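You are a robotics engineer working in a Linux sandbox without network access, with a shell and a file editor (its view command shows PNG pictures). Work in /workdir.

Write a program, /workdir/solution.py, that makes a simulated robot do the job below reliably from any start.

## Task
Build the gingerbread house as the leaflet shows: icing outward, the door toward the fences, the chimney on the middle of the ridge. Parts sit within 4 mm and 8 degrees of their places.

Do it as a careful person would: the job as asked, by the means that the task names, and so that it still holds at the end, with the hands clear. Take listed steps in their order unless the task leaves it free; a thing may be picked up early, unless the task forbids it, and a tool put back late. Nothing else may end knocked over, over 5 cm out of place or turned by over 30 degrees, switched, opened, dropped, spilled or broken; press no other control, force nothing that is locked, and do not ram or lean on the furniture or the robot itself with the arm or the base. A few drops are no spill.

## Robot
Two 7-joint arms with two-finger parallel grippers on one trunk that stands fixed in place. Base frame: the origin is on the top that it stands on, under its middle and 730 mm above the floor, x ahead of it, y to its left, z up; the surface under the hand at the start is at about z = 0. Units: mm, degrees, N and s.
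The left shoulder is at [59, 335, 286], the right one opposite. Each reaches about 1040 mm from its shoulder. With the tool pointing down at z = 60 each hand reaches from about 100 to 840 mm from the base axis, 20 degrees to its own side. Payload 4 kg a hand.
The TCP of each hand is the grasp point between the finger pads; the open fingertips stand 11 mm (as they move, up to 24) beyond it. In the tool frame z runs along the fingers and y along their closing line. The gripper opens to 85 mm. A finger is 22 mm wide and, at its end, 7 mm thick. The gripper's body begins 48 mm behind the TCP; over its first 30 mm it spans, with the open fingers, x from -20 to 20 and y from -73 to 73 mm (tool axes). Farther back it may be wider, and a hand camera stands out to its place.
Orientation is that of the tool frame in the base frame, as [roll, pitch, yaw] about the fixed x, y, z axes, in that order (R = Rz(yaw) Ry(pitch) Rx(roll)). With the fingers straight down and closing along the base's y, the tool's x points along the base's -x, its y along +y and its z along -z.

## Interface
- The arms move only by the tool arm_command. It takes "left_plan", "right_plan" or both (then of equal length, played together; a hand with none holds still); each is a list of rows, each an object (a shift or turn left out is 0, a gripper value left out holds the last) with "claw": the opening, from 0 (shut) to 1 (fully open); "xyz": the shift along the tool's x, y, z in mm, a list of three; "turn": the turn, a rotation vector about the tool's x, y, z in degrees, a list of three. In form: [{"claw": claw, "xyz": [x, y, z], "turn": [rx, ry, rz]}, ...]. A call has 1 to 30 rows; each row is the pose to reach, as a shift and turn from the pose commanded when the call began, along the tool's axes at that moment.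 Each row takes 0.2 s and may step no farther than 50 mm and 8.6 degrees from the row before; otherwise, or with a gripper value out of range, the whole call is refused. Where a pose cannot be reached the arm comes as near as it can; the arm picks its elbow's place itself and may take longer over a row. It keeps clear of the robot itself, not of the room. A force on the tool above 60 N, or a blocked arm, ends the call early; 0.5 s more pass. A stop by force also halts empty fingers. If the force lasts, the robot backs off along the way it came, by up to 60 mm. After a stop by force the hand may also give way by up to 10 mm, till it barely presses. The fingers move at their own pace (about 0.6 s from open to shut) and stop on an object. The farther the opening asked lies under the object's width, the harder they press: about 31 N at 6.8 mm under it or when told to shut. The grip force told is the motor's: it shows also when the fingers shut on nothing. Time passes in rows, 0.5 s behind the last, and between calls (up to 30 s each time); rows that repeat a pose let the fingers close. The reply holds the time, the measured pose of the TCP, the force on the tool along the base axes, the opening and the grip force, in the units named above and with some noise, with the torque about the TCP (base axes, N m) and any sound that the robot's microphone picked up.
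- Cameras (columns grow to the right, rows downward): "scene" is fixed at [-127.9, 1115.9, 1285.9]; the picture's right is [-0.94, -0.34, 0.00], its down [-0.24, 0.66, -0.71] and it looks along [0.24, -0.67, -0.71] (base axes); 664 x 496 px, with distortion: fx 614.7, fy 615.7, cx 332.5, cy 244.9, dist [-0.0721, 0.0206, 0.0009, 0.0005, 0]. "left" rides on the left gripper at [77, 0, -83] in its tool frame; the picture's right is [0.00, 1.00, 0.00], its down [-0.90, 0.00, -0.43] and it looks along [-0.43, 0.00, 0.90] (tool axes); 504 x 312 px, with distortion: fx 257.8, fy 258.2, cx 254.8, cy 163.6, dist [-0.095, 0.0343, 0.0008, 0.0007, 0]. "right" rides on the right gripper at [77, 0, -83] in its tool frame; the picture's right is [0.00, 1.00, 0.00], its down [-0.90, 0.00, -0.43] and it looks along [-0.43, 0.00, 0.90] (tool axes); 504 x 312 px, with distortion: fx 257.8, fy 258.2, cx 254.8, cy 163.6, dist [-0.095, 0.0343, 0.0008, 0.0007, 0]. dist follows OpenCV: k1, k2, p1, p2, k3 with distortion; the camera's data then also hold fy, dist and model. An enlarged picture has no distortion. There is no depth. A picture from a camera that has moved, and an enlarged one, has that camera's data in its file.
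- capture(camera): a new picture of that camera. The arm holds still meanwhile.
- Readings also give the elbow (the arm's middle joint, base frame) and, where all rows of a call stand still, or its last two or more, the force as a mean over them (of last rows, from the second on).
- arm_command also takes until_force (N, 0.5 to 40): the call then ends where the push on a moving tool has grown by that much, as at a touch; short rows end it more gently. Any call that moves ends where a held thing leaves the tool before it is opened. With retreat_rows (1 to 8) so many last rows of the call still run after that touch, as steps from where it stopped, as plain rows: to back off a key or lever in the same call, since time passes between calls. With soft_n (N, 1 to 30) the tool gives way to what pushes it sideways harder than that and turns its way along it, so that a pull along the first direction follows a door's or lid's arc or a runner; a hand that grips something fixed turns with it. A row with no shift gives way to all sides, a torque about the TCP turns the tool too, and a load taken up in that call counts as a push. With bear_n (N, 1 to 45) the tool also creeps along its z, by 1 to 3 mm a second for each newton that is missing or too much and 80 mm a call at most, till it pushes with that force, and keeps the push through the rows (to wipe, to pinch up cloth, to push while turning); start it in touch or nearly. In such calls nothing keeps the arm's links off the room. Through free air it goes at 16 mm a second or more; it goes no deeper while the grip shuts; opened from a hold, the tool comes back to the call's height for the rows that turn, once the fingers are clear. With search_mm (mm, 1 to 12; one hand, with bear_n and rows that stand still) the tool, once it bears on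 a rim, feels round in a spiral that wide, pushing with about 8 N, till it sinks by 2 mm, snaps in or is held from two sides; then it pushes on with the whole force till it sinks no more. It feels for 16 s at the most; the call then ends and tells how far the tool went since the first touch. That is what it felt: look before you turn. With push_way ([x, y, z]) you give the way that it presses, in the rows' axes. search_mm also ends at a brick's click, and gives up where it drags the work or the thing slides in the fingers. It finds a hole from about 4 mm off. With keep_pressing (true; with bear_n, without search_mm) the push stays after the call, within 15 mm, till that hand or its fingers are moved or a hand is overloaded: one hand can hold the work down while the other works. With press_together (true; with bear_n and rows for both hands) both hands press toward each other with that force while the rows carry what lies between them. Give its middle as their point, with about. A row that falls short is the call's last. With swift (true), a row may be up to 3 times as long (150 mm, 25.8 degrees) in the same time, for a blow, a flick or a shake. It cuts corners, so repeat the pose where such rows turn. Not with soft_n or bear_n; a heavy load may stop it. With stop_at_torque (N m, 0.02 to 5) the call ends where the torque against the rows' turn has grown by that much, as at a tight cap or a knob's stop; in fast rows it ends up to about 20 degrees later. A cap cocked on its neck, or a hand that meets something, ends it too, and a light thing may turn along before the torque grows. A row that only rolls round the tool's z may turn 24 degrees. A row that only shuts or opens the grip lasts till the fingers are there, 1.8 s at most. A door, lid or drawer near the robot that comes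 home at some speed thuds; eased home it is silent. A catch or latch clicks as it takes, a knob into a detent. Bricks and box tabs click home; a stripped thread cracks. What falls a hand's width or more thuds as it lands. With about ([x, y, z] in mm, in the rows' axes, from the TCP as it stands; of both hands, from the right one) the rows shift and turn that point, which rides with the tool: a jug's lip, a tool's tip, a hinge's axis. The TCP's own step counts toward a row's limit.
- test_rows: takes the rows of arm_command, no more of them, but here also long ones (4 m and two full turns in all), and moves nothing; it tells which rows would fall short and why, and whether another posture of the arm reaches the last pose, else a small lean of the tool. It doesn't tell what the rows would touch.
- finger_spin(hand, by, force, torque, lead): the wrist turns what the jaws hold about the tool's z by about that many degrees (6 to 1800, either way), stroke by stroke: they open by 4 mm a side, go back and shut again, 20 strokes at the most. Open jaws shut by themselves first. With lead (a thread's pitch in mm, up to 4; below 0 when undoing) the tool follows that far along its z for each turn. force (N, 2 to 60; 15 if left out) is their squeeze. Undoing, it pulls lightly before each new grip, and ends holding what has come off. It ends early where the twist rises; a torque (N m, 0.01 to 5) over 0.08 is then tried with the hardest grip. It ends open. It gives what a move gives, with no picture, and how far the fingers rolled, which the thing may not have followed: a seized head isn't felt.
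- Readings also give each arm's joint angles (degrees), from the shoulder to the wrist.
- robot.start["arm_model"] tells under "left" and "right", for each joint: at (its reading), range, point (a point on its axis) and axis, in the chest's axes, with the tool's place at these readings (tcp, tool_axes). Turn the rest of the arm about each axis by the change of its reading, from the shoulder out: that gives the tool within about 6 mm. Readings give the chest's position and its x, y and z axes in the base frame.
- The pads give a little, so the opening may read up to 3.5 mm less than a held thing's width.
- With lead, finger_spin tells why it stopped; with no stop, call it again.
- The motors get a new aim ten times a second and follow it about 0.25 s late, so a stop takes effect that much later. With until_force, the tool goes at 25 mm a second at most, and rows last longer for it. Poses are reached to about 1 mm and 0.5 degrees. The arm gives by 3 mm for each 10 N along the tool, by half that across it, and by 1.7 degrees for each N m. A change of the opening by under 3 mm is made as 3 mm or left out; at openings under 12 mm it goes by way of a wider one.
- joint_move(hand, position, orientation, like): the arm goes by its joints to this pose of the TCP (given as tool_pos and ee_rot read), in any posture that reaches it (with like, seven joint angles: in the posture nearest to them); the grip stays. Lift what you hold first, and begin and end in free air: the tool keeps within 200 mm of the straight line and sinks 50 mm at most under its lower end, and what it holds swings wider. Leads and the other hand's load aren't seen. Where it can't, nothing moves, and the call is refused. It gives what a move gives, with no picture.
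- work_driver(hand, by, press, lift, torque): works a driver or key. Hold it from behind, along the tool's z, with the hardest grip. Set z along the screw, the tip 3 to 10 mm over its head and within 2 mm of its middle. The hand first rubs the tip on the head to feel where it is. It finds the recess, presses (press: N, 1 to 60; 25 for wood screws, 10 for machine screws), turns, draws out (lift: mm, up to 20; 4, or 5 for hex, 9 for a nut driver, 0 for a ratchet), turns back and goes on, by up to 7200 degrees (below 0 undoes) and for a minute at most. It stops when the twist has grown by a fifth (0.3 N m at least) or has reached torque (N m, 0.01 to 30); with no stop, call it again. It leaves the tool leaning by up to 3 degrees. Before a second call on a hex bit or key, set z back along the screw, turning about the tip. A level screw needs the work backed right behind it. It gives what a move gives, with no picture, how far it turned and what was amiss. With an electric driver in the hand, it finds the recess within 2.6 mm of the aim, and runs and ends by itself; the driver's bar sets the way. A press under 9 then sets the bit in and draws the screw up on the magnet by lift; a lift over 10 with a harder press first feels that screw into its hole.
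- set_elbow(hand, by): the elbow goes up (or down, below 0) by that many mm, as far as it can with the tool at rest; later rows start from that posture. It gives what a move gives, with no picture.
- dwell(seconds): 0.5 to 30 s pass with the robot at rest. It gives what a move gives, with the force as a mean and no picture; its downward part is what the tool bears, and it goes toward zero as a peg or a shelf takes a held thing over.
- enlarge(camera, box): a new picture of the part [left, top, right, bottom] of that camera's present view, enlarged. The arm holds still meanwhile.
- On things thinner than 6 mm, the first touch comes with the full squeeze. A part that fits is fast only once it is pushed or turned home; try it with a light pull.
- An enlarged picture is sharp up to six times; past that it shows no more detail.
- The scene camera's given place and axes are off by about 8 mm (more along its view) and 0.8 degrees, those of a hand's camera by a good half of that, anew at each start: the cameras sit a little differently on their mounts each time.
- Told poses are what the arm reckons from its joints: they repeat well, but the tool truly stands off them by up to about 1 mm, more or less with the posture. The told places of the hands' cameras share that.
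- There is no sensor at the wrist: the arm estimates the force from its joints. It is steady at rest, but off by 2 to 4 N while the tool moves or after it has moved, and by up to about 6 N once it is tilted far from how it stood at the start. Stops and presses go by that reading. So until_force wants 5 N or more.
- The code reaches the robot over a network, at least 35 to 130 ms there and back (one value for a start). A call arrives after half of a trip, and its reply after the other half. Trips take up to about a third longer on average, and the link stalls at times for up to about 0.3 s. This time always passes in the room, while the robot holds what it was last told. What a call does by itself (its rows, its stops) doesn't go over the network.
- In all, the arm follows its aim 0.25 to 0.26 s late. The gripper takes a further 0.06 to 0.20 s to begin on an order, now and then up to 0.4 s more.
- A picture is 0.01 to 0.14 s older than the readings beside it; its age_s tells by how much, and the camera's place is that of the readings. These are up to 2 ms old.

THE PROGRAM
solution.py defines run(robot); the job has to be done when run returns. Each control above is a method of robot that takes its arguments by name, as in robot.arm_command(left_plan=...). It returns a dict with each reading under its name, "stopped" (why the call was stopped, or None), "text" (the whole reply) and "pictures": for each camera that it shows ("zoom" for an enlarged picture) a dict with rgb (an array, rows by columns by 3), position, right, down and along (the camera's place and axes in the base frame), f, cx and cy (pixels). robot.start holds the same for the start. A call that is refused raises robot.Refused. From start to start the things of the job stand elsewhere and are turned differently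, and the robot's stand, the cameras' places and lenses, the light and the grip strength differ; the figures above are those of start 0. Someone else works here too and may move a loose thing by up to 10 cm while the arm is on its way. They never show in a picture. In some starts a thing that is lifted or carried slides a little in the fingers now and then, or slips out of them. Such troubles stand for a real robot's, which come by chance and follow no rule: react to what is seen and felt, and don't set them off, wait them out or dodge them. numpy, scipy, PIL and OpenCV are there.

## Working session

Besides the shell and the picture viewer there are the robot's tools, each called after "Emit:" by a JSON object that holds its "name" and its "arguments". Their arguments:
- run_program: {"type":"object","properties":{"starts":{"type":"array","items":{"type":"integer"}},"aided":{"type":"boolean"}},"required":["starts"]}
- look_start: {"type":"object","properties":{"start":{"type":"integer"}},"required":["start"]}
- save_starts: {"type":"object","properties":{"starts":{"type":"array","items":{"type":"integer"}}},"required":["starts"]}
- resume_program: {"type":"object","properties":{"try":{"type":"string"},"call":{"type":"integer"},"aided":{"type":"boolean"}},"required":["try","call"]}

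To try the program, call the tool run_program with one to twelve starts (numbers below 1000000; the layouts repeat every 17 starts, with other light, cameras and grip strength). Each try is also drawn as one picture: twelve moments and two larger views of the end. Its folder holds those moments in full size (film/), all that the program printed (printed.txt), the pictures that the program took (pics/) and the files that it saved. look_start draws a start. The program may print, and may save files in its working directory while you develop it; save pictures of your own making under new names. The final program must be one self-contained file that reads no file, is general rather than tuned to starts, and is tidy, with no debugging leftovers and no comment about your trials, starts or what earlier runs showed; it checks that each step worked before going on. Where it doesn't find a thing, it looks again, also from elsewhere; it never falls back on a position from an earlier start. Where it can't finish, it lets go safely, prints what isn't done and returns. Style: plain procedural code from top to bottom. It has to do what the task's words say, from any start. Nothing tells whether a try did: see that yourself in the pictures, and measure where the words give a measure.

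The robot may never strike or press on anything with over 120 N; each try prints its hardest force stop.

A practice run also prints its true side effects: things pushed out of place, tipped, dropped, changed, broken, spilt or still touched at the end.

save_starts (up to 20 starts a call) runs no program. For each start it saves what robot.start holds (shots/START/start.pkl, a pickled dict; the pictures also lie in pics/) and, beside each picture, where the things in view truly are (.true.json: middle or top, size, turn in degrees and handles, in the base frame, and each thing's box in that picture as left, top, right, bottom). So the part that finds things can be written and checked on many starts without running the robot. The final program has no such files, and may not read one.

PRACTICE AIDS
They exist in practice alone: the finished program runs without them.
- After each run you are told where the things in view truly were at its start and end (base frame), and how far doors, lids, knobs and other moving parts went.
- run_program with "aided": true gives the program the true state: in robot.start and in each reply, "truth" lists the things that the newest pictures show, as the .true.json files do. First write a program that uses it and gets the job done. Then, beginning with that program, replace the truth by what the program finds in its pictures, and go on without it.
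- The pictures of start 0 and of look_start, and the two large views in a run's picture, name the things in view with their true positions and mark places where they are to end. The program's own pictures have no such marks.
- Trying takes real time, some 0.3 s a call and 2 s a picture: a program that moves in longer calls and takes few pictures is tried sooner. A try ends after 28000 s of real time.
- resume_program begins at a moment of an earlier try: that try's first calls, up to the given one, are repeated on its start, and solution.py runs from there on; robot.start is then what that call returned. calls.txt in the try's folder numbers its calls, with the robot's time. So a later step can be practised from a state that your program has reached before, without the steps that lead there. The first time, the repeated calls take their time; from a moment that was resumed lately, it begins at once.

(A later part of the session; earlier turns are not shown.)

```bash
cd /workdir/dev; cat d_arm.py e_move.py
```

```text
# ---------------------------------------------------------------- the arms

UPPER, FORE, HAND = 421., 314., 310.
LIMITS = np.array([[-165, -40, -165, 15, -165, -110, -164], [165, 100, 165, 140, 165, 110, 164]])
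PARKS = [(0, -10, 0, 85, 0, 75), (0, -15, 0, 75, 0, 40)]


def shoulder(hand):
    return np.array([60., 330. * SIDE[hand], 286.])


def tool(hand):
    T = shift(*S['reading'][hand + '_tool_pos'])
    T[:3, :3] = Rotation.from_euler('xyz', S['reading'][hand + '_ee_rot'], degrees=True).as_matrix()
    return T


def joints_for(hand, T):
    """Joint angles that reach a pose with the elbow up, or None."""
    m = SIDE[hand]
    w = T[:3, 3] - HAND * T[:3, 2] - shoulder(hand)
    d = np.linalg.norm(w)
    if not 200 < d < UPPER + FORE:
        return None
    swing = np.degrees(np.arctan2(w[1], w[0]))
    lift = np.degrees(np.arccos(w[2] / d) - np.arccos((UPPER ** 2 + d * d - FORE ** 2) / (2 * UPPER * d)))
    bend = np.degrees(np.arccos((d * d - UPPER ** 2 - FORE ** 2) / (2 * UPPER * FORE)))
    W = (turn(z=swing) @ turn(y=lift + bend))[:3, :3].T @ T[:3, :3] * [-1, -1, 1]
    a, b, c = np.degrees([np.arctan2(W[1, 2], W[0, 2]), np.arccos(np.clip(W[2, 2], -1, 1)), np.arctan2(W[2, 1], -W[2, 0])])
    if abs(a) > 110:
        a, b, c = a - 180 * np.sign(a), -b, c - 180 * np.sign(c)
    q = np.array([-m * swing, lift, 0, bend, m * a, b, m * c])
    return q if np.all((q > LIMITS[0]) & (q < LIMITS[1])) and abs(b) > 10 else None


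def pose_of(hand, q):
    """The tool's pose and the elbow's place for given joint angles."""
    m = SIDE[hand]
    elbow = shift(*shoulder(hand)) @ turn(z=-m * q[0]) @ turn(y=q[1]) @ shift(z=UPPER)
    wrist = elbow @ turn(z=m * q[2]) @ turn(y=q[3]) @ shift(z=FORE)
    return wrist @ turn(z=m * q[4]) @ turn(y=q[5]) @ turn(z=m * q[6] + 180) @ shift(z=HAND), elbow[:3, 3]


def fingertip(opening):
    return 24 - 13 * (opening / 85) ** 2.2


def hand_balls(opening):
    """Balls (x, y, z, radius) that fill the gripper, in its own frame."""
    tip, h = fingertip(opening), opening / 2
    finger = [(x, h + 3.7, tip - z, 3.7) for x in (-7.5, 0, 7.5) for z in (3.7, 10, 17, 24, 31, 38)]
    finger += [(x, h + 9, tip - z, 5) for x in (-5, 5) for z in (28, 38)]
    finger += [(0, h + 11, tip - 53, 13), (0, 30 + .6 * h, tip - 70, 14), (0, 46 + .28 * h, tip - 92, 15),
               (0, 8 + .45 * h, -55, 15), (0, 16, -76, 22)]
    body = [(0, 0, -115, 42), (0, 0, -160, 46), (0, 0, -205, 48), (0, 0, -255, 48), (0, 0, -HAND, 55),
            (81, 0, -106, 22), (55, 0, -122, 18), (-45, 0, -107, 20)]
    return np.array(finger + [(x, -y, z, r) for x, y, z, r in finger] + body)


def moved_balls(T, balls):
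    return np.c_[put(T, balls[:, :3]), balls[:, 3]]


def rod(a, b, radius, n):
    return np.c_[np.linspace(a, b, n), np.full(n, radius)]


def link_balls(hand, T, elbow):
    return np.vstack([rod(shoulder(hand), elbow, 58, 9)[3:], rod(elbow, put(T, [0, 0, -HAND]), 52, 7)[1:-1]])


def arm_balls(hand):
    T, r = tool(hand), S['reading']
    return np.vstack([moved_balls(T, hand_balls(r[hand + '_opening'])), link_balls(hand, T, np.array(r[hand + '_elbow']))])


STAND = np.vstack([rod(shoulder(hand) * [1, 1, 0], shoulder(hand) * [1, 1, .55], 48, 9) for hand in SIDE]
                  + [rod(shoulder(hand) * [1, 1, .7], shoulder(hand), 60, 3) for hand in SIDE]
                  + [rod([60, -10, 20], [60, -10, 100], 62, 3), rod([30, -10, 140], [-130, -10, 950], 45, 16)])



# ---------------------------------------------------------------- room to move

def standing(but=None):
    """The solids of the base, the racks and the pieces whose places are known."""
    return S['fixed'] + [s for p in S['pieces'] if p['T'] is not None and p is not but for s in solids_of(p['kind'], p['T'])]


def room_gap(balls):
    """How far balls stay from the table, the board and the bounds of the work space around the base."""
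    x, y, _ = put(inv(S['base']), balls[:, :3]).T
    z = balls[:, 2]
    board = np.max([np.abs(x - 25) - 150, np.abs(y) - 400, z - BOARD], 0)
    sides = np.minimum(np.interp(x, [0, 80, 160, 260], [660, 590, 520, 480]) - y, y + 620)
    dresser = np.max([12 - x, 458 - y, z - 212], 0)
    leaflet = np.maximum((160 + .72 * z - x) / 1.232, np.maximum(z - 330, np.abs(y - 70) - 250))
    behind = np.maximum(205 - x, z - 120)
    return np.min([z - 130 * S['unseen'], board, sides, dresser, leaflet, behind, 430 - x], 0) - balls[:, 3]


def ball_gap(balls, others):
    return (cdist(balls[:, :3], others[:, :3]) - others[:, 3]).min(1) - balls[:, 3]


def solid_gap(balls, solids):
    gap = np.full(len(balls), 50.)
    for s, T in solids:
        p = (balls[:, :3] - T[:3, 3]) @ T[:3, :3]
        near = np.flatnonzero(np.maximum(s['box'][0] - p, p - s['box'][1]).max(1) - balls[:, 3] < gap)
        if len(near):
            gap[near] = np.minimum(gap[near], slab_gap(s, p[near]) - balls[near, 3])
    return gap


def arm_at(hand, q, riding):
    T, elbow = pose_of(hand, q)
    return np.vstack([moved_balls(T, riding), link_balls(hand, T, elbow)])


def gaps(hand, postures, riding, solids, robot=STAND):
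    """The least room that an arm has in each posture, with balls riding on its tool."""
    balls = np.vstack([arm_at(hand, q, riding) for q in postures])
    gap = np.min([room_gap(balls), solid_gap(balls, solids), ball_gap(balls, robot)], 0)
    return gap.reshape(len(postures), -1).min(1)


def postures_along(hand, poses):
    """Postures along the straight lines through some poses, or None where the arm cannot follow them."""
    postures = [joints_for(hand, poses[0])]
    for A, B in zip(poses, poses[1:]):
        d = apart(A, B)
        postures += [joints_for(hand, A @ step_of(d * s)) for s in np.linspace(0, 1, int(np.abs(d).max() / 12) + 2)[1:]]
    if all(q is not None for q in postures) and np.abs(np.diff(postures, axis=0)).max(initial=0) < 25:
        return postures


def room_along(hand, poses, riding, solids, robot=STAND):
    postures = postures_along(hand, poses)
    return gaps(hand, postures, riding, solids, robot).min() if postures else -99.


def stand_off(hand, T, way, riding, solids):
    """The nearest pose along a way from T in which the arm has room all round, or None."""
    for distance in range(24, 190, 12):
        q = joints_for(hand, along_way(T, way, distance))
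        if q is None:
            return None
        if gaps(hand, [q], riding, solids)[0] > 18:
            return along_way(T, way, distance)


def loaded(opening, kind, in_hand):
    return np.vstack([hand_balls(opening), moved_balls(in_hand, MODELS[kind]['skin'])])


def riding_on(hand):
    piece, opening = S['held'].get(hand), S['reading'][hand + '_opening']
    return loaded(opening, piece['kind'], piece['in hand']) if piece else hand_balls(opening)


def rest_of_robot(hand):
    """Balls for the stand, the other arm with its load, and the room which that arm is about to need."""
    other = OTHER[hand]
    return np.vstack([STAND, arm_balls(other), moved_balls(tool(other), riding_on(other)), *S['claimed'][other]])


def raised(hand, q, height):
    """A posture with the tool lifted to a height: straight up where the arm can do that, else from the shoulder."""
    T = pose_of(hand, q)[0]
    if T[2, 3] > height - 15:
        return q
    straight = joints_for(hand, shift(z=height - T[2, 3]) @ T)
    if straight is not None and np.abs(straight - q).max() < 90:
        return straight
    while pose_of(hand, q)[0][2, 3] < height and q[1] > LIMITS[0, 1] + 5:
        q = q - [0, 3, 0, 0, 0, 0, 0]
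    return q


def route(hand, T, effort=300):
    """Postures that lead to a pose by a short, low way with room to spare, or None."""
    start, end = np.array(S['reading'][hand + '_joint angles']), joints_for(hand, T)
    if end is None:
        return None
    scene = riding_on(hand), standing(S['held'].get(hand)), rest_of_robot(hand)
    first, last = gaps(hand, [start, end], *scene)
    if last < 2:
        return None

    def clear(a, b):
        path = np.linspace(a, b, int(np.abs(b - a).max() / 2.5) + 2)
        need = np.minimum(*(min(gap / 2, gap - 3) + np.abs(path - q).max(1) / 2 for gap, q in ((first, start), (last, end))))
        return all((gaps(hand, path[i::4], *scene) > np.minimum(need[i::4], 25)).all() for i in range(min(4, len(path))))

    if clear(start, end):
        return legs([start, end])
    lifts = np.array([raised(hand, q, height) for q in (start, end) for height in range(120, 540, 50)])
    around = np.vstack([lifts, lifts, (lifts + lifts[::-1]) / 2, np.tile([*PARKS[0], end[6]], (12, 1))])
    detours = np.clip(np.random.default_rng(1).normal(around, [20, 12, 0, 15, 30, 25, 30]), *LIMITS)
    vias = np.unique(np.vstack([lifts, detours]), axis=0)
    stops = np.vstack([start, end, vias[gaps(hand, vias, *scene) > 20]])
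    toll = [0, 0] + [10 + pose_of(hand, q)[0][2, 3] / 10 for q in stops[2:]]
    length = cdist(stops, stops, 'chebyshev') + cdist(stops, stops, 'cityblock') / 10
    queue, reached = [(0., 0., [0])], set()
    while queue and effort:
        _, cost, way = heappop(queue)
        if way[-1] not in reached:
            effort -= 1
            if len(way) == 1 or clear(*stops[way[-2:]]):
                if way[-1] == 1:
                    return legs(stops[way])
                reached.add(way[-1])
                for i, more in enumerate(cost + length[way[-1]] + toll):
                    heappush(queue, (more + 1.5 * length[i, 1], more, way + [i]))


def legs(stops):
    return [q for a, b in zip(stops, stops[1:]) for q in np.linspace(a, b, int(np.abs(b - a).max() / 100) + 2)[1:]]


# ---------------------------------------------------------------- moving

def act(control, **arguments):
    """Calls a control, takes in the readings, and sees that nothing has left the fingers. Tells why it stopped."""
    try:
        reading = S['reading'] = getattr(S['robot'], control)(**arguments)
    except S['robot'].Refused as refusal:
        raise Hitch(str(refusal))
    for hand, piece in list(S['held'].items()):
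        piece['T'] = tool(hand) @ piece['in hand']
        slack = reading[hand + '_grasp_force'] < 1 and reading[hand + '_opening'] < piece['opening'] - .2
        if slack or 'left the tool' in (reading['stopped'] or ''):
            del S['held'][hand]
            piece['last seen'], piece['T'], S['aim'] = piece['T'], None, {h: tool(h) for h in SIDE}
            raise Hitch('it slipped out of the fingers')
    return reading['stopped']


def jaws(hand, opening):
    if S['jaws'][hand] != min(opening, 85):
        S['jaws'][hand] = min(opening, 85)
        act('arm_command', **{hand + '_plan': [{'claw': S['jaws'][hand] / 85}] * 2})


def glide(hand, T, pace=12., feel=False):
    """Goes straight to a pose, in rows of `pace` mm; with feel it stops at a touch. Tells whether it got there."""
    start = S['aim'][hand]
    d = apart(start, T)
    length = np.linalg.norm(d[:3])
    n = min(int(max(length / pace, np.linalg.norm(d[3:]) / 4)) + 1, 30)
    rows = [{'xyz': list(d[:3] * s), 'turn': list(d[3:] * s)} for s in np.linspace(0, 1, n + 1)[1:]]
    stopped = act('arm_command', **{hand + '_plan': rows}, **({'until_force': 7} if feel else {}))
    if not stopped:
        S['aim'][hand] = T
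    elif "on the row's line" in stopped and length > 1:
        S['aim'][hand] = between(start, T, np.clip(apart(start, tool(hand))[:3] @ d[:3] / length ** 2, 0, 1))
    else:
        S['aim'][hand] = tool(hand)
    return not stopped


def follow(hand, stops):
    for q in stops:
        T = pose_of(hand, q)[0]
        stopped = act('joint_move', hand=hand, position=list(T[:3, 3]), like=list(q),
                      orientation=list(Rotation.from_matrix(T[:3, :3]).as_euler('xyz', degrees=True)))
        S['aim'][hand] = T
        if stopped or np.abs(apart(T, tool(hand))).max() > 5:
            S['aim'][hand] = tool(hand)
            raise Hitch('the arm was stopped on its way')


def park(hand, posture=PARKS[0]):
    """Takes a hand up and out of the other one's way, the other one first where that is in its way."""
    S['claimed'][OTHER[hand]] = []
    for mover in (hand, OTHER[hand], hand):
        T = pose_of(mover, [*posture, np.clip(S['reading'][mover + '_joint angles'][6], -150, 150)])[0]
        stops = [] if np.abs(apart(T, tool(mover))).max() < 15 else route(mover, T)
        if stops is not None:
            follow(mover, stops)
            if mover == hand:
                return
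    raise Hitch('no way to clear the %s hand' % hand)


def travel(hand, T):
    stops = route(hand, T)
    for posture in PARKS:
        if not stops and OTHER[hand] not in S['held']:
            park(OTHER[hand], posture)
            stops = route(hand, T)
    if not stops:
        raise Hitch('no free way for the %s hand' % hand)
    follow(hand, stops)


def claim(hand, poses, riding):
    """Keeps the other arm out of the room that this one needs at these poses."""
    room = np.vstack([arm_at(hand, joints_for(hand, T), riding) for T in poses])
    for posture in PARKS:
        if ball_gap(room, arm_balls(OTHER[hand])).min() < 30:
            park(OTHER[hand], posture)
    S['claimed'][hand] = [room]
```

```bash
cd /workdir/dev; cat f_find.py
```

```text
# ---------------------------------------------------------------- looking

def robot_balls():
    return np.vstack([STAND, *map(arm_balls, SIDE)])


def eye_of(hand, T):
    return T @ S['eye'][hand] @ step_of(S['mount'][hand])


def snap(hand, point=None, radius=0.):
    """A view from a hand's camera: the whole picture, or what lies within radius of a point, enlarged."""
    if point is not None:
        lens, p = S['robot'].start['pictures'][hand], put(inv(eye_of(hand, tool(hand))), point)
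        slant, size = p[:2] / max(p[2], 20), np.array(lens['rgb'].shape[1::-1])
        bend = np.polyval([lens['dist'][1], lens['dist'][0], 1], min(slant @ slant, 1.5))
        half = np.minimum(max(radius * lens['f'] / max(p[2], 20), 42), size / 2)
        mid = np.clip(slant * bend * lens['f'] + [lens['cx'], lens['cy']], half, size - half)
        if half[0] < size[0] * .4:
            box = np.r_[mid - half, mid + half].round().astype(int).tolist()
            return make_view(S['robot'].enlarge(camera=hand, box=box)['pictures']['zoom'], hand, robot_balls())
    return make_view(S['robot'].capture(camera=hand)['pictures'][hand], hand, robot_balls())


def go_look(hand, point, merit, reaches=(260, 330), rolls=range(0, 360, 45)):
    """Takes a hand's camera to the free place around a point that has the most merit for the least travel."""
    now, mount, options = np.array(S['reading'][hand + '_joint angles']), turn(x=-12) @ inv(S['eye'][hand]), []
    for reach, rise, around in product(reaches, (25, 40, 55, 70, 84), range(0, 360, 20)):
        sight = shift(*point) @ turn(z=around) @ turn(y=90 + rise) @ shift(z=-reach)
        poses = [sight @ turn(z=roll) @ mount for roll in rolls]
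        poses = [(T, q) for T in poses for q in [joints_for(hand, T)] if q is not None and abs(q[0]) < 100]
        if poses:
            worth = merit(sight[:3, 3])
            options += [(np.abs(q - now).max() / 250 - worth, T, q) for T, q in poses]
    scene = riding_on(hand), standing(), rest_of_robot(hand)
    free = (T for _, T, q in sorted(options, key=lambda o: o[0]) if gaps(hand, [q], *scene)[0] > 30)
    for i, T in enumerate(islice(free, 16)):
        stops = route(hand, T, 300 if i % 4 == 3 else 40)
        if stops:
            return follow(hand, stops)
    raise Hitch('no free place to look from')


def look_along(hand, point, around, rise, reach, rolls=range(0, 360, 45)):
    """Looks at a point as nearly as can be in the given direction."""
    way = (turn(z=around) @ turn(y=90 + rise))[:3, 2]
    go_look(hand, point, lambda eye: -angle(point - eye, way) / 10, [reach], rolls)


def insight(kind, T, eye, solids, balls):
    """How much a view from eye would tell about each of a piece's shifts and turns."""
    m = MODELS[kind]
    E, local, across = (a[::2] for a in facing_edges(kind, put(inv(T), eye)))
    lifted = local + np.where(E[:, 12:13] == OUTLINE, across * .8, E[:, 6:9] * .5)
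    seen = ~hidden(put(T, lifted), {'camera': shift(*eye), 'balls': balls}, solids_of(kind, T) + solids)
    J = np.c_[across, np.cross(local - m['mid'], across) / m['radius']][seen]
    return J.T @ J * min(1, 250 / np.linalg.norm(eye - T[:3, 3]))


def look_at(hand, kind, T, solids, eyes=(), balls=None):
    """Goes where a piece shows best, given the places that it is already seen from."""
    balls = np.vstack([STAND, arm_balls(OTHER[hand])]) if balls is None else balls
    solids = [(s, at) for s, at in solids if np.linalg.norm(at[:3, 3] - T[:3, 3]) < 260]
    known = np.eye(6) + sum(insight(kind, T, eye, solids, balls) for eye in eyes)
    go_look(hand, middle(kind, T), lambda eye: np.linalg.slogdet(known + insight(kind, T, eye, solids, balls))[1] / 4)


def middle(kind, T):
    return put(T, MODELS[kind]['mid'])


def close_up(hand, kind, T):
    return snap(hand, middle(kind, T), MODELS[kind]['radius'] + 30)


def anchored(view, solids):
    """Corrects a view's camera so that the base shows just where it is taken to be."""
    seen = fit('base', S['base'], [view], solids[1:], (1.2, 1.2, 1.2, .2, .2, .2), (4, 2.5, 1.5), view['camera'])[0]
    view['camera'] = S['base'] @ inv(seen) @ view['camera']
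    return view


def best_fit(kind, starts, views, solids, slack, about=None):
    """Fits from one start after another until a fit is good. Gives the best pose and how sure it is, from 0 to 1."""
    best = starts[0], 0.
    for T in starts:
        T, share, count = fit(kind, T, views, solids, slack, about=about)
        sure = share * soft(count, 5, 25) * soft(looks_right(kind, T, views, solids), 0, .5)
        if sure > best[1] + .03:
            best = T, sure
        if best[1] > .75:
            break
    return best


# ---------------------------------------------------------------- finding

def find_base():
    """Finds the base in the first pictures, or else from higher up and farther out."""
    views = [make_view(S['robot'].start['pictures'][hand], hand, robot_balls()) for hand in SIDE]
    for move in (shift(-90, 0, 80), shift(-50, 0, 80), shift(x=180), None):
        for _, T in sweep('base', resting('base', np.eye(4), BOARD, range(0, 360, 4)), views, [], (150, 600, -225, 225), 4):
            fits = [fit('base', T, [v], [], (15, 15, 10, 1, 1, 5), (14, 8, 5, 3, 2, 1.5)) for v in views]
            T, share, count = max(fits, key=lambda f: f[1] * min(f[2], 200))
            if share > .8 and count > 100:
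                return shift(*T[:2, 3], BOARD + 22) @ turn(z=np.degrees(np.arctan2(T[1, 0], T[0, 0])))
        if move is not None:
            for hand in SIDE:
                glide(hand, move @ S['aim'][hand], 30)
            views = [snap(hand) for hand in SIDE]
    raise Hitch('the base is nowhere to be seen')


def calibrate_camera(hand):
    """Looks at the base from several sides. Gives the base as this hand sees it."""
    views = []
    for sides in (((0, 55), (60, 84), (100, 55), (180, 70), (260, 70)), ((220, 55), (140, 70), (40, 55))):
        for around, rise in sides:
            look_along(hand, S['base'][:3, 3], around * SIDE[hand], rise, 300, [90])
            views.append(snap(hand))
        white_balance(hand, views, S['base'])
        base, share = calibrate(hand, views, S['base'])
        if share > .6:
            return base
    raise Hitch('the %s camera does not show the base well enough' % hand)


def survey(hand, turned=0):
    """Views of a hand's half of the work space."""
    side, views = SIDE[hand], []
    for spots, around, rise in (([(-90, 190), (-90, 350)], 180, 84), ([(75, 265)], 15, 55)):
        points = [put(S['base'], [x, y * side, -10]) for x, y in spots]
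        look_along(hand, np.mean(points, 0), (around + turned) * side, rise, 340)
        views += [snap(hand)] + [snap(hand, p, 130) for p in points]
    return views


def rack_under(kind, T):
    s = block(oblong(-10, 10, -FOOT[kind] - 7, FOOT[kind] + 7), 0, 14, WHITE, 0)
    return [(s, T @ s['at'])]


def laid_out(kind):
    """The poses in which a piece may be waiting."""
    if kind == 'roof':
        return resting(kind, np.eye(4), BOARD - 4, range(0, 180, 5))
    if kind == 'chimney':
        return resting(kind, np.eye(4), BOARD, range(0, 180, 15)) + resting(kind, turn(x=90), 2, range(0, 360, 10))
    return resting(kind, np.eye(4), BOARD, [apart(np.eye(4), S['base'])[5]])


def likely(kind, rests, views, region, count):
    """The likeliest poses of a piece in some views, each with a rating, the best first."""
    solids, found = standing(), []
    for score, T in sweep(kind, rests, views, solids, region, count + 4):
        racked = kind in FOOT and T[2, 2] > .99
        near = solids + (rack_under(kind, T) if racked else [])
        T, share, _ = fit(kind, T, views, near, (8, 8, .5, .5, .5, 3) if racked else (8, 8, 6, 8, 8, 8))
        found.append((10 * score * share * looks_right(kind, T, views, near), T))
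    return sorted(found, key=lambda f: -f[0])


def work_space():
    x, y = S['base'][:2, 3]
    return x - 250, x + 175, y - 450, y + 450


def take_stock(views):
    """Gives each piece the pose that the views suggest; of two alike, the one on its own side."""
    for kind in ('roof', 'wall', 'door gable', 'window gable', 'fir', 'lamp', 'fence', 'chimney'):
        pieces = [p for p in S['pieces'] if p['kind'] == kind]
        found = [T for rating, T in likely(kind, laid_out(kind), views, work_space(), len(pieces)) if rating > .5]
        for piece, T in zip(pieces, sorted(found[:len(pieces)], key=lambda T: -T[1, 3])):
            piece['T'] = T
            S['fixed'] += rack_under(kind, T) if kind in FOOT else []


def nearer_hand(point):
    return 'left' if point[1] > 0 else 'right'


def confirm(piece, T):
    """Looks closely whether a piece is at a pose. If so, sets its pose and gives the views."""
    kind, solids, views = piece['kind'], standing(piece), []
    hand = nearer_hand(middle(kind, T))
    park(OTHER[hand])
    jaws(hand, 85)
    for _ in range(1 if kind in FOOT and T[2, 2] > .99 else 2):
        look_at(hand, kind, T, solids, [v['camera'][:3, 3] for v in views])
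        views.append(close_up(hand, kind, T))
        starts = [shift(*d) @ T for d in ((0, 0, 0), (6, 0, 0), (-6, 0, 0), (0, 6, 0), (0, -6, 0))]
        T, sure = best_fit(kind, starts, views, solids, (6, 6, 4, 6, 6, 6))
        if sure < .4:
            return None
    piece['T'] = T
    return views


def locate(piece):
    """Makes sure where a piece is, and searches for it if it is not there. Gives close views of it."""
    kind = piece['kind']
    views = piece['T'] is not None and confirm(piece, piece['T'])
    if views:
        return views
    if piece['T'] is not None:
        piece['last seen'], piece['T'] = piece['T'], None
    first = nearer_hand(piece['last seen'][:3, 3])
    for hand, turned in ((first, 0), (OTHER[first], 0), (first, 70), (OTHER[first], 70)):
        park(OTHER[hand])
        jaws(hand, 85)
        for rating, T in likely(kind, laid_out(kind), survey(hand, turned), work_space(), 1)[:3]:
            views = rating > .15 and confirm(piece, T)
            if views:
                return views
    raise Hitch('it is nowhere to be seen')
```

```bash
cd /workdir/dev; cat g_build.py
```

```text
# ---------------------------------------------------------------- grips and ways

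def grips(point, yaws, leans, depth, width, cost=0., top=np.eye(4)):
    """Grips from a piece's top whose fingertips end `depth` beyond a point; at yaw 0 they close along its y."""
    return [dict(pose=shift(*point) @ top @ turn(z=yaw) @ turn(y=180 + lean) @ shift(z=depth - fingertip(width)),
                 width=width, cost=cost + abs(lean) / 20) for yaw in yaws for lean in leans]


def face_grips(z, depth, aside=0):
    """Grips on the faces of a standing plate, in its middle and to either side of that."""
    return [g for y in {0, aside, -aside} for g in grips((0, y, z), FACES, SLIGHT, depth, 7, abs(y) / 8)]


def edge_grips(y, z, yaw, width):
    """Grips on the edges of a plate that lies on either face."""
    return [g for side, mirror, lean in product((1, -1), (1, -1) if y else [1], (0, 15, -15))
            for g in grips((-2 * side, y * mirror, z), (yaw * mirror * side, yaw * mirror * side + 180), [lean],
                           -abs(lean) / 7, width, 3, turn(y=90 * side))]


def chimney_grips(z, leans, depth, cost):
    """Grips on either pair of the chimney's sides; from above they meet its cap, which is wider."""
    cap = 2.5 * (z > 20)
    return grips((0, 0, z), FACES, leans, depth, 26 + cap, cost) + grips((0, 0, z), ENDS, leans, depth, 32 + cap, cost + .5)


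FACES, ENDS, ROUND = (90, 270), (0, 180), range(0, 360, 30)
SLIGHT, ABOVE, ASIDE = (0, 15, -15, 30, -30), (0, 20, -20, 45, -45), (60, -60, 75, -75, 90, -90)
BELOW = (*range(90, 160, 10), 180, *range(-150, -80, 10))
GABLE = face_grips(103, 19)
GRIPS = {
    'door gable': GABLE,
    'window gable': GABLE,
    'wall': face_grips(52, 19, 14) + edge_grips(25, 36.5, 90, 73),
    'roof': grips((0, 0, 16), ROUND, [0], 6.5, 21) + grips((0, 0, 17), ROUND, [20, -20], 3.5, 21, 4),
    'chimney': (chimney_grips(31, ABOVE, 10, 0) + chimney_grips(39, ABOVE, 6, 2) + chimney_grips(31, ASIDE, 4, 0)
                + chimney_grips(31, ASIDE, -3, 2) + chimney_grips(14, BELOW, 3, 0) + chimney_grips(14, BELOW, -5, 2)
                + [g for x in (90, -90) for g in grips((0, 0, 23.5), ENDS, SLIGHT + ABOVE[3:], -2, 47, 2, turn(x=x))]),
    'fir': face_grips(60, 19) + edge_grips(0, 4, 0, 18),
    'lamp': grips((0, 0, 67.5), ROUND, ABOVE, 12, 17) + grips((0, 0, 30), ROUND, (90, -90), 3.5, 9.5),
    'fence': face_grips(32, 12, 12) + grips((0, 0, 30), ENDS, SLIGHT, 10, 70, 2.5) + edge_grips(22, 20, 90, 40) + edge_grips(0, 14, 0, 70),
}

# The last poses on the way into place, as shifts and turns from it. A wall goes down between the gables at a slant.
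SLOT = [(0, 0, 18, 0, 0, 0), (0, 0, 0, 0, 0, 0)]
WAYS = {'wall': [(0, 0, 20, 0, 0, 25), *SLOT], 'roof': [(-2.5, 0, 4, 0, 0, 0), (-.5, 0, .4, 0, 0, 0)],
        'chimney': [(0, 0, 7, 0, 0, 0), (0, 0, .5, 0, 0, 0)]}
NUDGES = [(0, 0), (1, 0), (-1, 0), (0, 1.1), (0, -1.1), (1.8, .8), (-1.8, -.8)]


def goal_of(piece):
    return S['base'] @ piece['goal']


def way_in(piece):
    return [goal_of(piece) @ step_of(d) for d in WAYS.get(piece['kind'], SLOT)]


def taking(hand, piece, grip):
    """The room for taking a piece with a grip, and the tool's poses before, at and after that."""
    at, solids, wide = piece['T'] @ grip['pose'], standing(piece), hand_balls(min(grip['width'] + 16, 85))
    if room_along(hand, [at], wide, solids) < 0:
        return -99., None
    up = piece['T'][:3, 2] if piece['T'][2, 2] > .9 and piece['kind'] in FOOT else UP
    before = stand_off(hand, at, -at[:3, 2], wide, standing())
    after = before is not None and stand_off(hand, at, up, loaded(grip['width'], piece['kind'], inv(grip['pose'])), solids)
    if before is None or after is None:
        return -99., None
    room = min(room_along(hand, [before, at], wide, solids), room_along(hand, [at, after], hand_balls(grip['width']), solids))
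    return room, [before, at, after]


def setting(hand, piece, way, in_hand, width):
    """The room for setting a held piece down along a way, and the tool's poses over it, on it and after it."""
    kind, solids, wide = piece['kind'], standing(piece), hand_balls(min(width + 12, 85))
    poses = [T @ inv(in_hand) for T in way]
    hover = stand_off(hand, poses[0], UP, loaded(width, kind, in_hand), solids)
    away = stand_off(hand, poses[-1], -poses[-1][:3, 2], wide, solids + solids_of(kind, way[-1]))
    if hover is None or away is None:
        return -99., None
    room = min(room_along(hand, [hover, *poses], hand_balls(width), solids), room_along(hand, [poses[-1], away], wide, solids))
    return room, [hover, *poses, away]


def roomiest(options, room_of):
    """Of options that begin with a cost, the one with the most room (8 mm are enough) less its cost."""
    best, score = None, -np.inf
    for option in sorted(options, key=lambda o: o[0]):
        if 8 - option[0] <= score:
            break
        room = room_of(*option[1:])
        if room > .5 and min(room, 8) - option[0] > score:
            best, score = option[1:], min(room, 8) - option[0]
    return best


def best_way_round(hand, piece, way, in_hand, width):
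    """Of the like ways round in which a held piece may be set down, the best as a pose in the hand; or None."""
    now, options = np.array(S['reading'][hand + '_joint angles']), []
    for same in MODELS[piece['kind']]['same']:
        q = joints_for(hand, way[-1] @ inv(in_hand @ same))
        options += [(np.abs(q - now).max() / 150, in_hand @ same)] if q is not None else []
    best = roomiest(options, lambda held: setting(hand, piece, way, held, width)[0])
    return best and best[0]


def swept(T, opening, back):
    return np.vstack([moved_balls(T @ shift(z=-d), hand_balls(min(opening, 85))) for d in np.arange(0, back + 1, 6)])


def meeting(hand, piece, in_hand, width):
    """A grip with which the other hand can take a held piece over and set it down, and where that can be; or None."""
    other, kind, solids, options = OTHER[hand], piece['kind'], standing(piece), []
    holding, leaving = swept(inv(in_hand), width, 0), swept(inv(in_hand), width + 12, 48)
    for grip in GRIPS[kind]:
        gap = min(ball_gap(holding, swept(grip['pose'], grip['width'] + 12, 48)).min(),
                  ball_gap(leaving, swept(grip['pose'], grip['width'], 0)).min())
        options += [(grip['cost'] - min(gap, 12) / 2, grip)] if gap > 3 else []
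    spots = np.random.default_rng(1).uniform([-130, -240, 70], [60, 240, 280], (3000, 3))
    poses = [S['base'] @ shift(*spot) @ turn(*turned) @ shift(*-MODELS[kind]['mid'])
             for spot, turned in zip(spots, Rotation.random(len(spots), 1).as_rotvec(degrees=True))]
    poses = [(T, q) for T in poses for q in [joints_for(hand, T @ inv(in_hand))] if q is not None]
    for _, grip in sorted(options, key=lambda o: o[0]):
        if best_way_round(other, piece, way_in(piece), inv(grip['pose']), grip['width']) is None:
            continue
        both = [(T, q, r) for T, q in poses for r in [joints_for(other, T @ grip['pose'])] if r is not None]
        for T, q, r in sorted(both, key=lambda b: b[0][2, 3] / 2 + np.abs(b[1][4:]).sum() / 3 + np.abs(b[2][4:]).sum() / 3):
            giver, taker = T @ inv(in_hand), T @ grip['pose']
            rooms = (room_along(hand, [giver, giver @ shift(z=-60)], loaded(width, kind, in_hand), solids),
                     room_along(other, [taker, taker @ shift(z=-60)], hand_balls(85), solids),
                     ball_gap(arm_at(hand, q, hand_balls(width)[-8:]), arm_at(other, r, hand_balls(width)[-8:])).min())
            if min(rooms) > 25:
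                return grip, T
    return None


def choose_grip(piece):
    """The hand and grip that take a piece to its place, or else to where the other hand can take it over; or None."""
    firsts, options = [], []
    for hand, grip in product(SIDE, GRIPS[piece['kind']]):
        q = joints_for(hand, piece['T'] @ grip['pose'])
        if q is None:
            continue
        cost = grip['cost'] + (hand != nearer_hand(piece['T'][:3, 3]))
        firsts.append((cost + max(q[1], 30) / 20 + abs(q[6]) / 150, hand, grip))
        for same in MODELS[piece['kind']]['same']:
            r = joints_for(hand, goal_of(piece) @ same @ grip['pose'])
            if r is not None:
                options.append((cost + np.abs(q - r).max() / 150 + max(q[1], r[1], 30) / 20, hand, grip, inv(same @ grip['pose'])))

    def direct(hand, grip, in_hand):
        room = taking(hand, piece, grip)[0]
        return room if room < .5 else min(room, setting(hand, piece, way_in(piece), in_hand, grip['width'])[0])

    def handed_over(hand, grip):
        room = taking(hand, piece, grip)[0]
        return room if room > .5 and meeting(hand, piece, inv(grip['pose']), grip['width']) else -99.

    best = roomiest(options, direct) or roomiest(firsts, handed_over)
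    return best and best[:2]


# ---------------------------------------------------------------- handling

def squeeze(hand, width):
    """Grips just hard enough to carry a piece, since gingerbread dents. Tells whether the fingers met it."""
    enough, unders = (2, (1, 1, 1.2, 1.4, 1.7, 2.2, 3)) if width < 10 else (5, (3, 3.5, 4, 5, 6))
    for under in unders:
        jaws(hand, width - under)
        if S['reading'][hand + '_grasp_force'] > enough:
            return S['reading'][hand + '_opening'] < width + 3
        jaws(hand, width + 8)
    return False


def hold(hand, piece, width):
    piece.update({'in hand': inv(tool(hand)) @ piece['T'], 'width': width, 'opening': S['reading'][hand + '_opening']})
    S['held'][hand] = piece


def let_go(hand, width):
    S['held'].pop(hand, None)
    jaws(hand, width + 4)
    jaws(hand, width + 12)


def still_there(hand, piece, views):
    """Sees from where the hand is that a piece has not been moved, and refines its pose."""
    kind, T, solids = piece['kind'], piece['T'], standing(piece)
    view = close_up(hand, kind, T)
    seen, share, count = fit(kind, T, [view], solids, (2, 2, 2, 2, 2, 2), (4, 2.5, 1.5))
    if count > 15 and (share < .3 or np.linalg.norm(middle(kind, seen) - middle(kind, T)) > 5):
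        return False
    views.append(view)
    piece['T'] = fit(kind, T, views, solids, (3, 3, 3, 3, 3, 3), (2.5, 1.5, 1.5))[0]
    return True


def close_in(hand, at):
    """Moves the open fingers onto the line of a grip and then along it. Tells whether they got there."""
    glide(hand, at @ shift(z=apart(at, S['aim'][hand])[2]))
    return glide(hand, at, 4, True) or np.linalg.norm(apart(at, tool(hand))[:3]) < 2.5


def pick(piece):
    """Finds a piece, takes it and lifts it clear. Gives the hand that holds it."""
    views = locate(piece)
    choice = choose_grip(piece)
    if not choice:
        raise Hitch('there is no room to take it')
    hand, grip = choice
    before, at, after = taking(hand, piece, grip)[1]
    jaws(hand, grip['width'] + 16)
    claim(hand, [before, at, after], riding_on(hand))
    travel(hand, before)
    if not still_there(hand, piece, views):
        raise Hitch('it has been moved')
    if not (close_in(hand, piece['T'] @ grip['pose']) and still_there(hand, piece, views) and squeeze(hand, grip['width'])):
        jaws(hand, grip['width'] + 16)
        glide(hand, before)
        raise Hitch('the fingers missed it')
    hold(hand, piece, grip['width'])
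    piece['taken from'] = piece['T']
    glide(hand, shift(*after[:3, 3] - at[:3, 3]) @ S['aim'][hand], 6)
    return hand


def watch(piece):
    """Views of a piece from both hands, tied to the base."""
    return [anchored(close_up(hand, piece['kind'], piece['T']), standing()) for hand in SIDE]


def measure_held(hand, piece):
    """Measures how a piece sits in the fingers; it may have slid or swung in them, and it is squashed a little."""
    T, squash = tool(hand), np.diag([1, 1 - .005 * S['reading'][hand + '_grasp_force'], 1, 1])
    slips = [(slide, swing) for swing in (0, 9, -9, 20, -20, 35, -35) for slide in (0, 8, 16)]
    starts = [shift(z=-slide) @ T @ turn(y=swing) @ squash @ piece['in hand'] for slide, swing in slips]
    seen, sure = best_fit(piece['kind'], starts, watch(piece), standing(piece), (4, 1, 5, 1, 8, 1), T)
    if sure < .35:
        raise Hitch('it cannot be made out in the fingers')
    piece['in hand'] = step_of(apart(T @ squash, seen))
    piece['T'] = T @ piece['in hand']


def present(hand, piece, poses, watched):
    """Carries a piece to the first of some poses of the tool, brings the other camera up, and measures the piece."""
    claim(hand, poses, riding_on(hand))
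    travel(hand, poses[0])
    jaws(OTHER[hand], 85)
    hiding = np.vstack([STAND, arm_at(hand, joints_for(hand, watched), hand_balls(piece['width']))])
    look_at(OTHER[hand], piece['kind'], watched @ piece['in hand'], standing(piece), [eye_of(hand, watched)[:3, 3]], hiding)
    measure_held(hand, piece)


def hand_over(hand, piece):
    """Passes a piece to the other hand, which can set it down. Gives that hand."""
    other, found = OTHER[hand], meeting(hand, piece, piece['in hand'], piece['width'])
    if not found:
        raise Hitch('there is no way to set it down')
    grip, offered = found[0], found[1] @ inv(piece['in hand'])
    present(hand, piece, [offered], offered)
    S['claimed'][hand] = []
    before = piece['T'] @ grip['pose'] @ shift(z=-60)
    jaws(other, grip['width'] + 12)
    travel(other, before)
    measure_held(hand, piece)
    if not (close_in(other, piece['T'] @ grip['pose']) and squeeze(other, grip['width'])):
        jaws(other, grip['width'] + 12)
        glide(other, before)
        raise Hitch('the other hand missed it')
    let_go(hand, piece['width'])
    hold(other, piece, grip['width'])
    glide(hand, S['aim'][hand] @ shift(z=-60), 6)
    measure_held(other, piece)
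    return other


def line_up(hand, piece, target, slack):
    """Brings a held piece to a pose by sight, if it can to within slack (mm across, mm along, degrees)."""
    for _ in range(3):
        T = target @ inv(piece['in hand'])
        if np.linalg.norm(apart(target, piece['T'])[3:]) < .5:
            T = shift(*tool(hand)[:3, 3] - S['aim'][hand][:3, 3] + target[:3, 3] - piece['T'][:3, 3]) @ S['aim'][hand]
        free = glide(hand, T, 4, True)
        measure_held(hand, piece)
        d = apart(target, piece['T'])
        misses = np.array([np.linalg.norm(d[:2]), abs(d[2]), np.linalg.norm(d[3:])]) - slack
        if misses.max() < 0 or not free:
            break
    return misses.max() < 1.5


def sink(hand, piece, above, goal):
    """Lowers a piece that is lined up above its goal, into a slot in two goes. Tells whether it got down."""
    out = unit(above[:3, 3] - goal[:3, 3])

    def height():
        return (piece['T'][:3, 3] - goal[:3, 3]) @ out

    for level in (9.5, 0) if height() > 14 else [0]:
        glide(hand, along_way(S['aim'][hand], out, level - height()), 2, True)
        measure_held(hand, piece)
        if height() > level + 2:
            return False
    return True


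def place(hand, piece, way):
    """Carries a piece over the start of a way and sets it down along that, while the other hand's camera watches."""
    in_hand = best_way_round(hand, piece, way, piece['in hand'], piece['width'])
    if in_hand is None:
        raise Hitch('there is no room to set it down')
    piece['in hand'], piece['T'] = in_hand, tool(hand) @ in_hand
    poses = setting(hand, piece, way, in_hand, piece['width'])[1]
    present(hand, piece, poses, poses[-3])
    room, poses = setting(hand, piece, way, piece['in hand'], piece['width'])
    if room < -1:
        raise Hitch('it has turned too far in the fingers')
    way_back = [poses[0]]
    glide(hand, poses[0])
    for T in way[:-2]:
        if not line_up(hand, piece, T, (1.5, 3, 2)):
            break
        way_back.append(S['aim'][hand])
    else:
        for nudge in NUDGES:
            if not line_up(hand, piece, way[-2] @ shift(*nudge), (.7, 1.2, .9)):
                break
            above = S['aim'][hand]
            if sink(hand, piece, *way[-2:]):
                let_go(hand, piece['width'])
                glide(hand, S['aim'][hand] @ shift(z=apart(*poses[-2:])[2]), 6)
                return
            glide(hand, above, 4)
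            measure_held(hand, piece)
    for T in way_back[::-1]:
        glide(hand, T, 4)
    raise Hitch('it does not go in')


def put_back(hand, piece):
    """Lets go of a piece where it was taken from, or else on what lies under it."""
    try:
        place(hand, piece, [shift(z=height) @ piece['taken from'] for height in (18, .5)])
    except Hitch:
        start, drop = S['aim'][hand], 0
        while room_along(hand, [shift(z=-drop - 2) @ start], riding_on(hand), standing(piece)) > 0:
            drop += 2
        glide(hand, shift(z=-drop) @ start, 6, True)
        let_go(hand, piece['width'])
        glide(hand, S['aim'][hand] @ shift(z=-50), 6)


def off_place(piece):
    """How far a piece is from its place, in mm and degrees."""
    kind, goal = piece['kind'], goal_of(piece)
    turned = min(np.linalg.norm(apart(goal @ same, piece['T'])[3:]) for same in MODELS[kind]['same'])
    return (np.linalg.norm(middle(kind, goal) - middle(kind, piece['T'])),
            angle(goal[:3, 2], piece['T'][:3, 2]) if kind == 'lamp' else turned)


def sits_right(piece, views):
    """Measures a piece that has been set down, which may have tipped since."""
    starts = [piece['T'] @ turn(x, y) for x, y in ((0, 0), (0, 10), (0, -10), (10, 0), (-10, 0))]
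    piece['T'], sure = best_fit(piece['kind'], starts, views, standing(piece), (3, 3, 3, 8, 8, 4))
    distance, turned = off_place(piece)
    return sure > .35 and distance < 3.2 and turned < 6


# ---------------------------------------------------------------- the job

def make_pieces():
    """The pieces in the leaflet's order, with their places on the base."""
    sides = (('left', 1), ('right', -1))
    rows = [('door gable', 'door gable', shift(-15.1, 0, -14)),
            ('window gable', 'window gable', shift(85, 0, -14) @ turn(z=180))]
    rows += [(name + ' wall', 'wall', shift(35, 56.5 * s, -14) @ turn(z=-90 * s)) for name, s in sides]
    rows += [(name + ' roof', 'roof', shift(35, 35.6 * s, 84) @ turn(x=-40 * s) @ turn(z=90 * s)) for name, s in sides]
    rows += [('chimney', 'chimney', shift(35, 0, 112.5))]
    rows += [(name + ' fir', 'fir', shift(-50, 98 * s, -14)) for name, s in sides]
    rows += [('lamp', 'lamp', shift(-53, 40, -14))]
    rows += [(name + ' fence', 'fence', shift(-87, 55 * s, -14)) for name, s in sides]
    return [{'name': name, 'kind': kind, 'goal': goal, 'T': None, 'last seen': goal, 'done': False} for name, kind, goal in rows]


def begin(robot):
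    S.clear()
    S.update(robot=robot, reading=robot.start, pieces=make_pieces(), fixed=[], held={})
    S['aim'] = {hand: tool(hand) for hand in SIDE}
    S['jaws'] = {hand: 85 for hand in SIDE}
    S['claimed'] = {hand: [] for hand in SIDE}
    S['mount'] = {hand: np.zeros(6) for hand in SIDE}
    S['balance'] = {hand: np.ones(3, np.float32) for hand in SIDE}
    S['eye'] = {hand: inv(tool(hand)) @ make_view(robot.start['pictures'][hand], hand, STAND)['told'] for hand in SIDE}


def get_bearings():
    S['base'] = find_base()
    S['fixed'] = solids_of('base', S['base'])
    S['unseen'] = True
    bases, views = [], []
    for hand in ('right', 'left'):
        park(OTHER[hand])
        bases.append(calibrate_camera(hand))
        views += survey(hand)
    S['base'] = between(*bases, .5)
    S['fixed'] = solids_of('base', S['base'])
    S['unseen'] = False
    take_stock(views)


def fit_in(piece):
    """Brings a piece to its place, trying again from wherever it is when a step fails."""
    for _ in range(6):
        try:
            hand = next(iter(S['held']), None) or pick(piece)
            if best_way_round(hand, piece, way_in(piece), piece['in hand'], piece['width']) is None:
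                hand = hand_over(hand, piece)
            place(hand, piece, way_in(piece))
            piece['done'] = sits_right(piece, watch(piece))
        except Hitch as hitch:
            print('%s: %s' % (piece['name'], hitch))
        S['claimed'] = {hand: [] for hand in SIDE}
        if piece['done']:
            return
    raise Hitch('giving up at the ' + piece['name'])


def inspect():
    """Looks at the house from all round; pieces that no longer sit right count as not done."""
    views, centre = [], put(S['base'], [0, 0, 50])
    for hand in SIDE:
        park(OTHER[hand])
        jaws(hand, 85)
        for around, rise in ((-35, 45), (-115, 35)):
            look_along(hand, centre, around * SIDE[hand], rise, 340)
            views.append(anchored(snap(hand, centre, 125), standing()))
    for piece in S['pieces']:
        piece['done'] = piece['done'] and sits_right(piece, views)


def run(robot):
    begin(robot)
    try:
        get_bearings()
        for stage in (S['pieces'][:4], S['pieces']):
            for _ in range(3):
                for piece in stage:
                    if not piece['done']:
                        fit_in(piece)
                inspect()
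                if all(piece['done'] for piece in stage):
                    break
    except Hitch as hitch:
        print(hitch)
    try:
        for hand, piece in list(S['held'].items()):
            put_back(hand, piece)
        for hand in SIDE if 'base' in S else []:
            park(hand)
    except Hitch as hitch:
        print(hitch)
    undone = [p['name'] for p in S['pieces'] if not p['done']]
    print('Not done: ' + ', '.join(undone) if undone else 'The house is built.')
```

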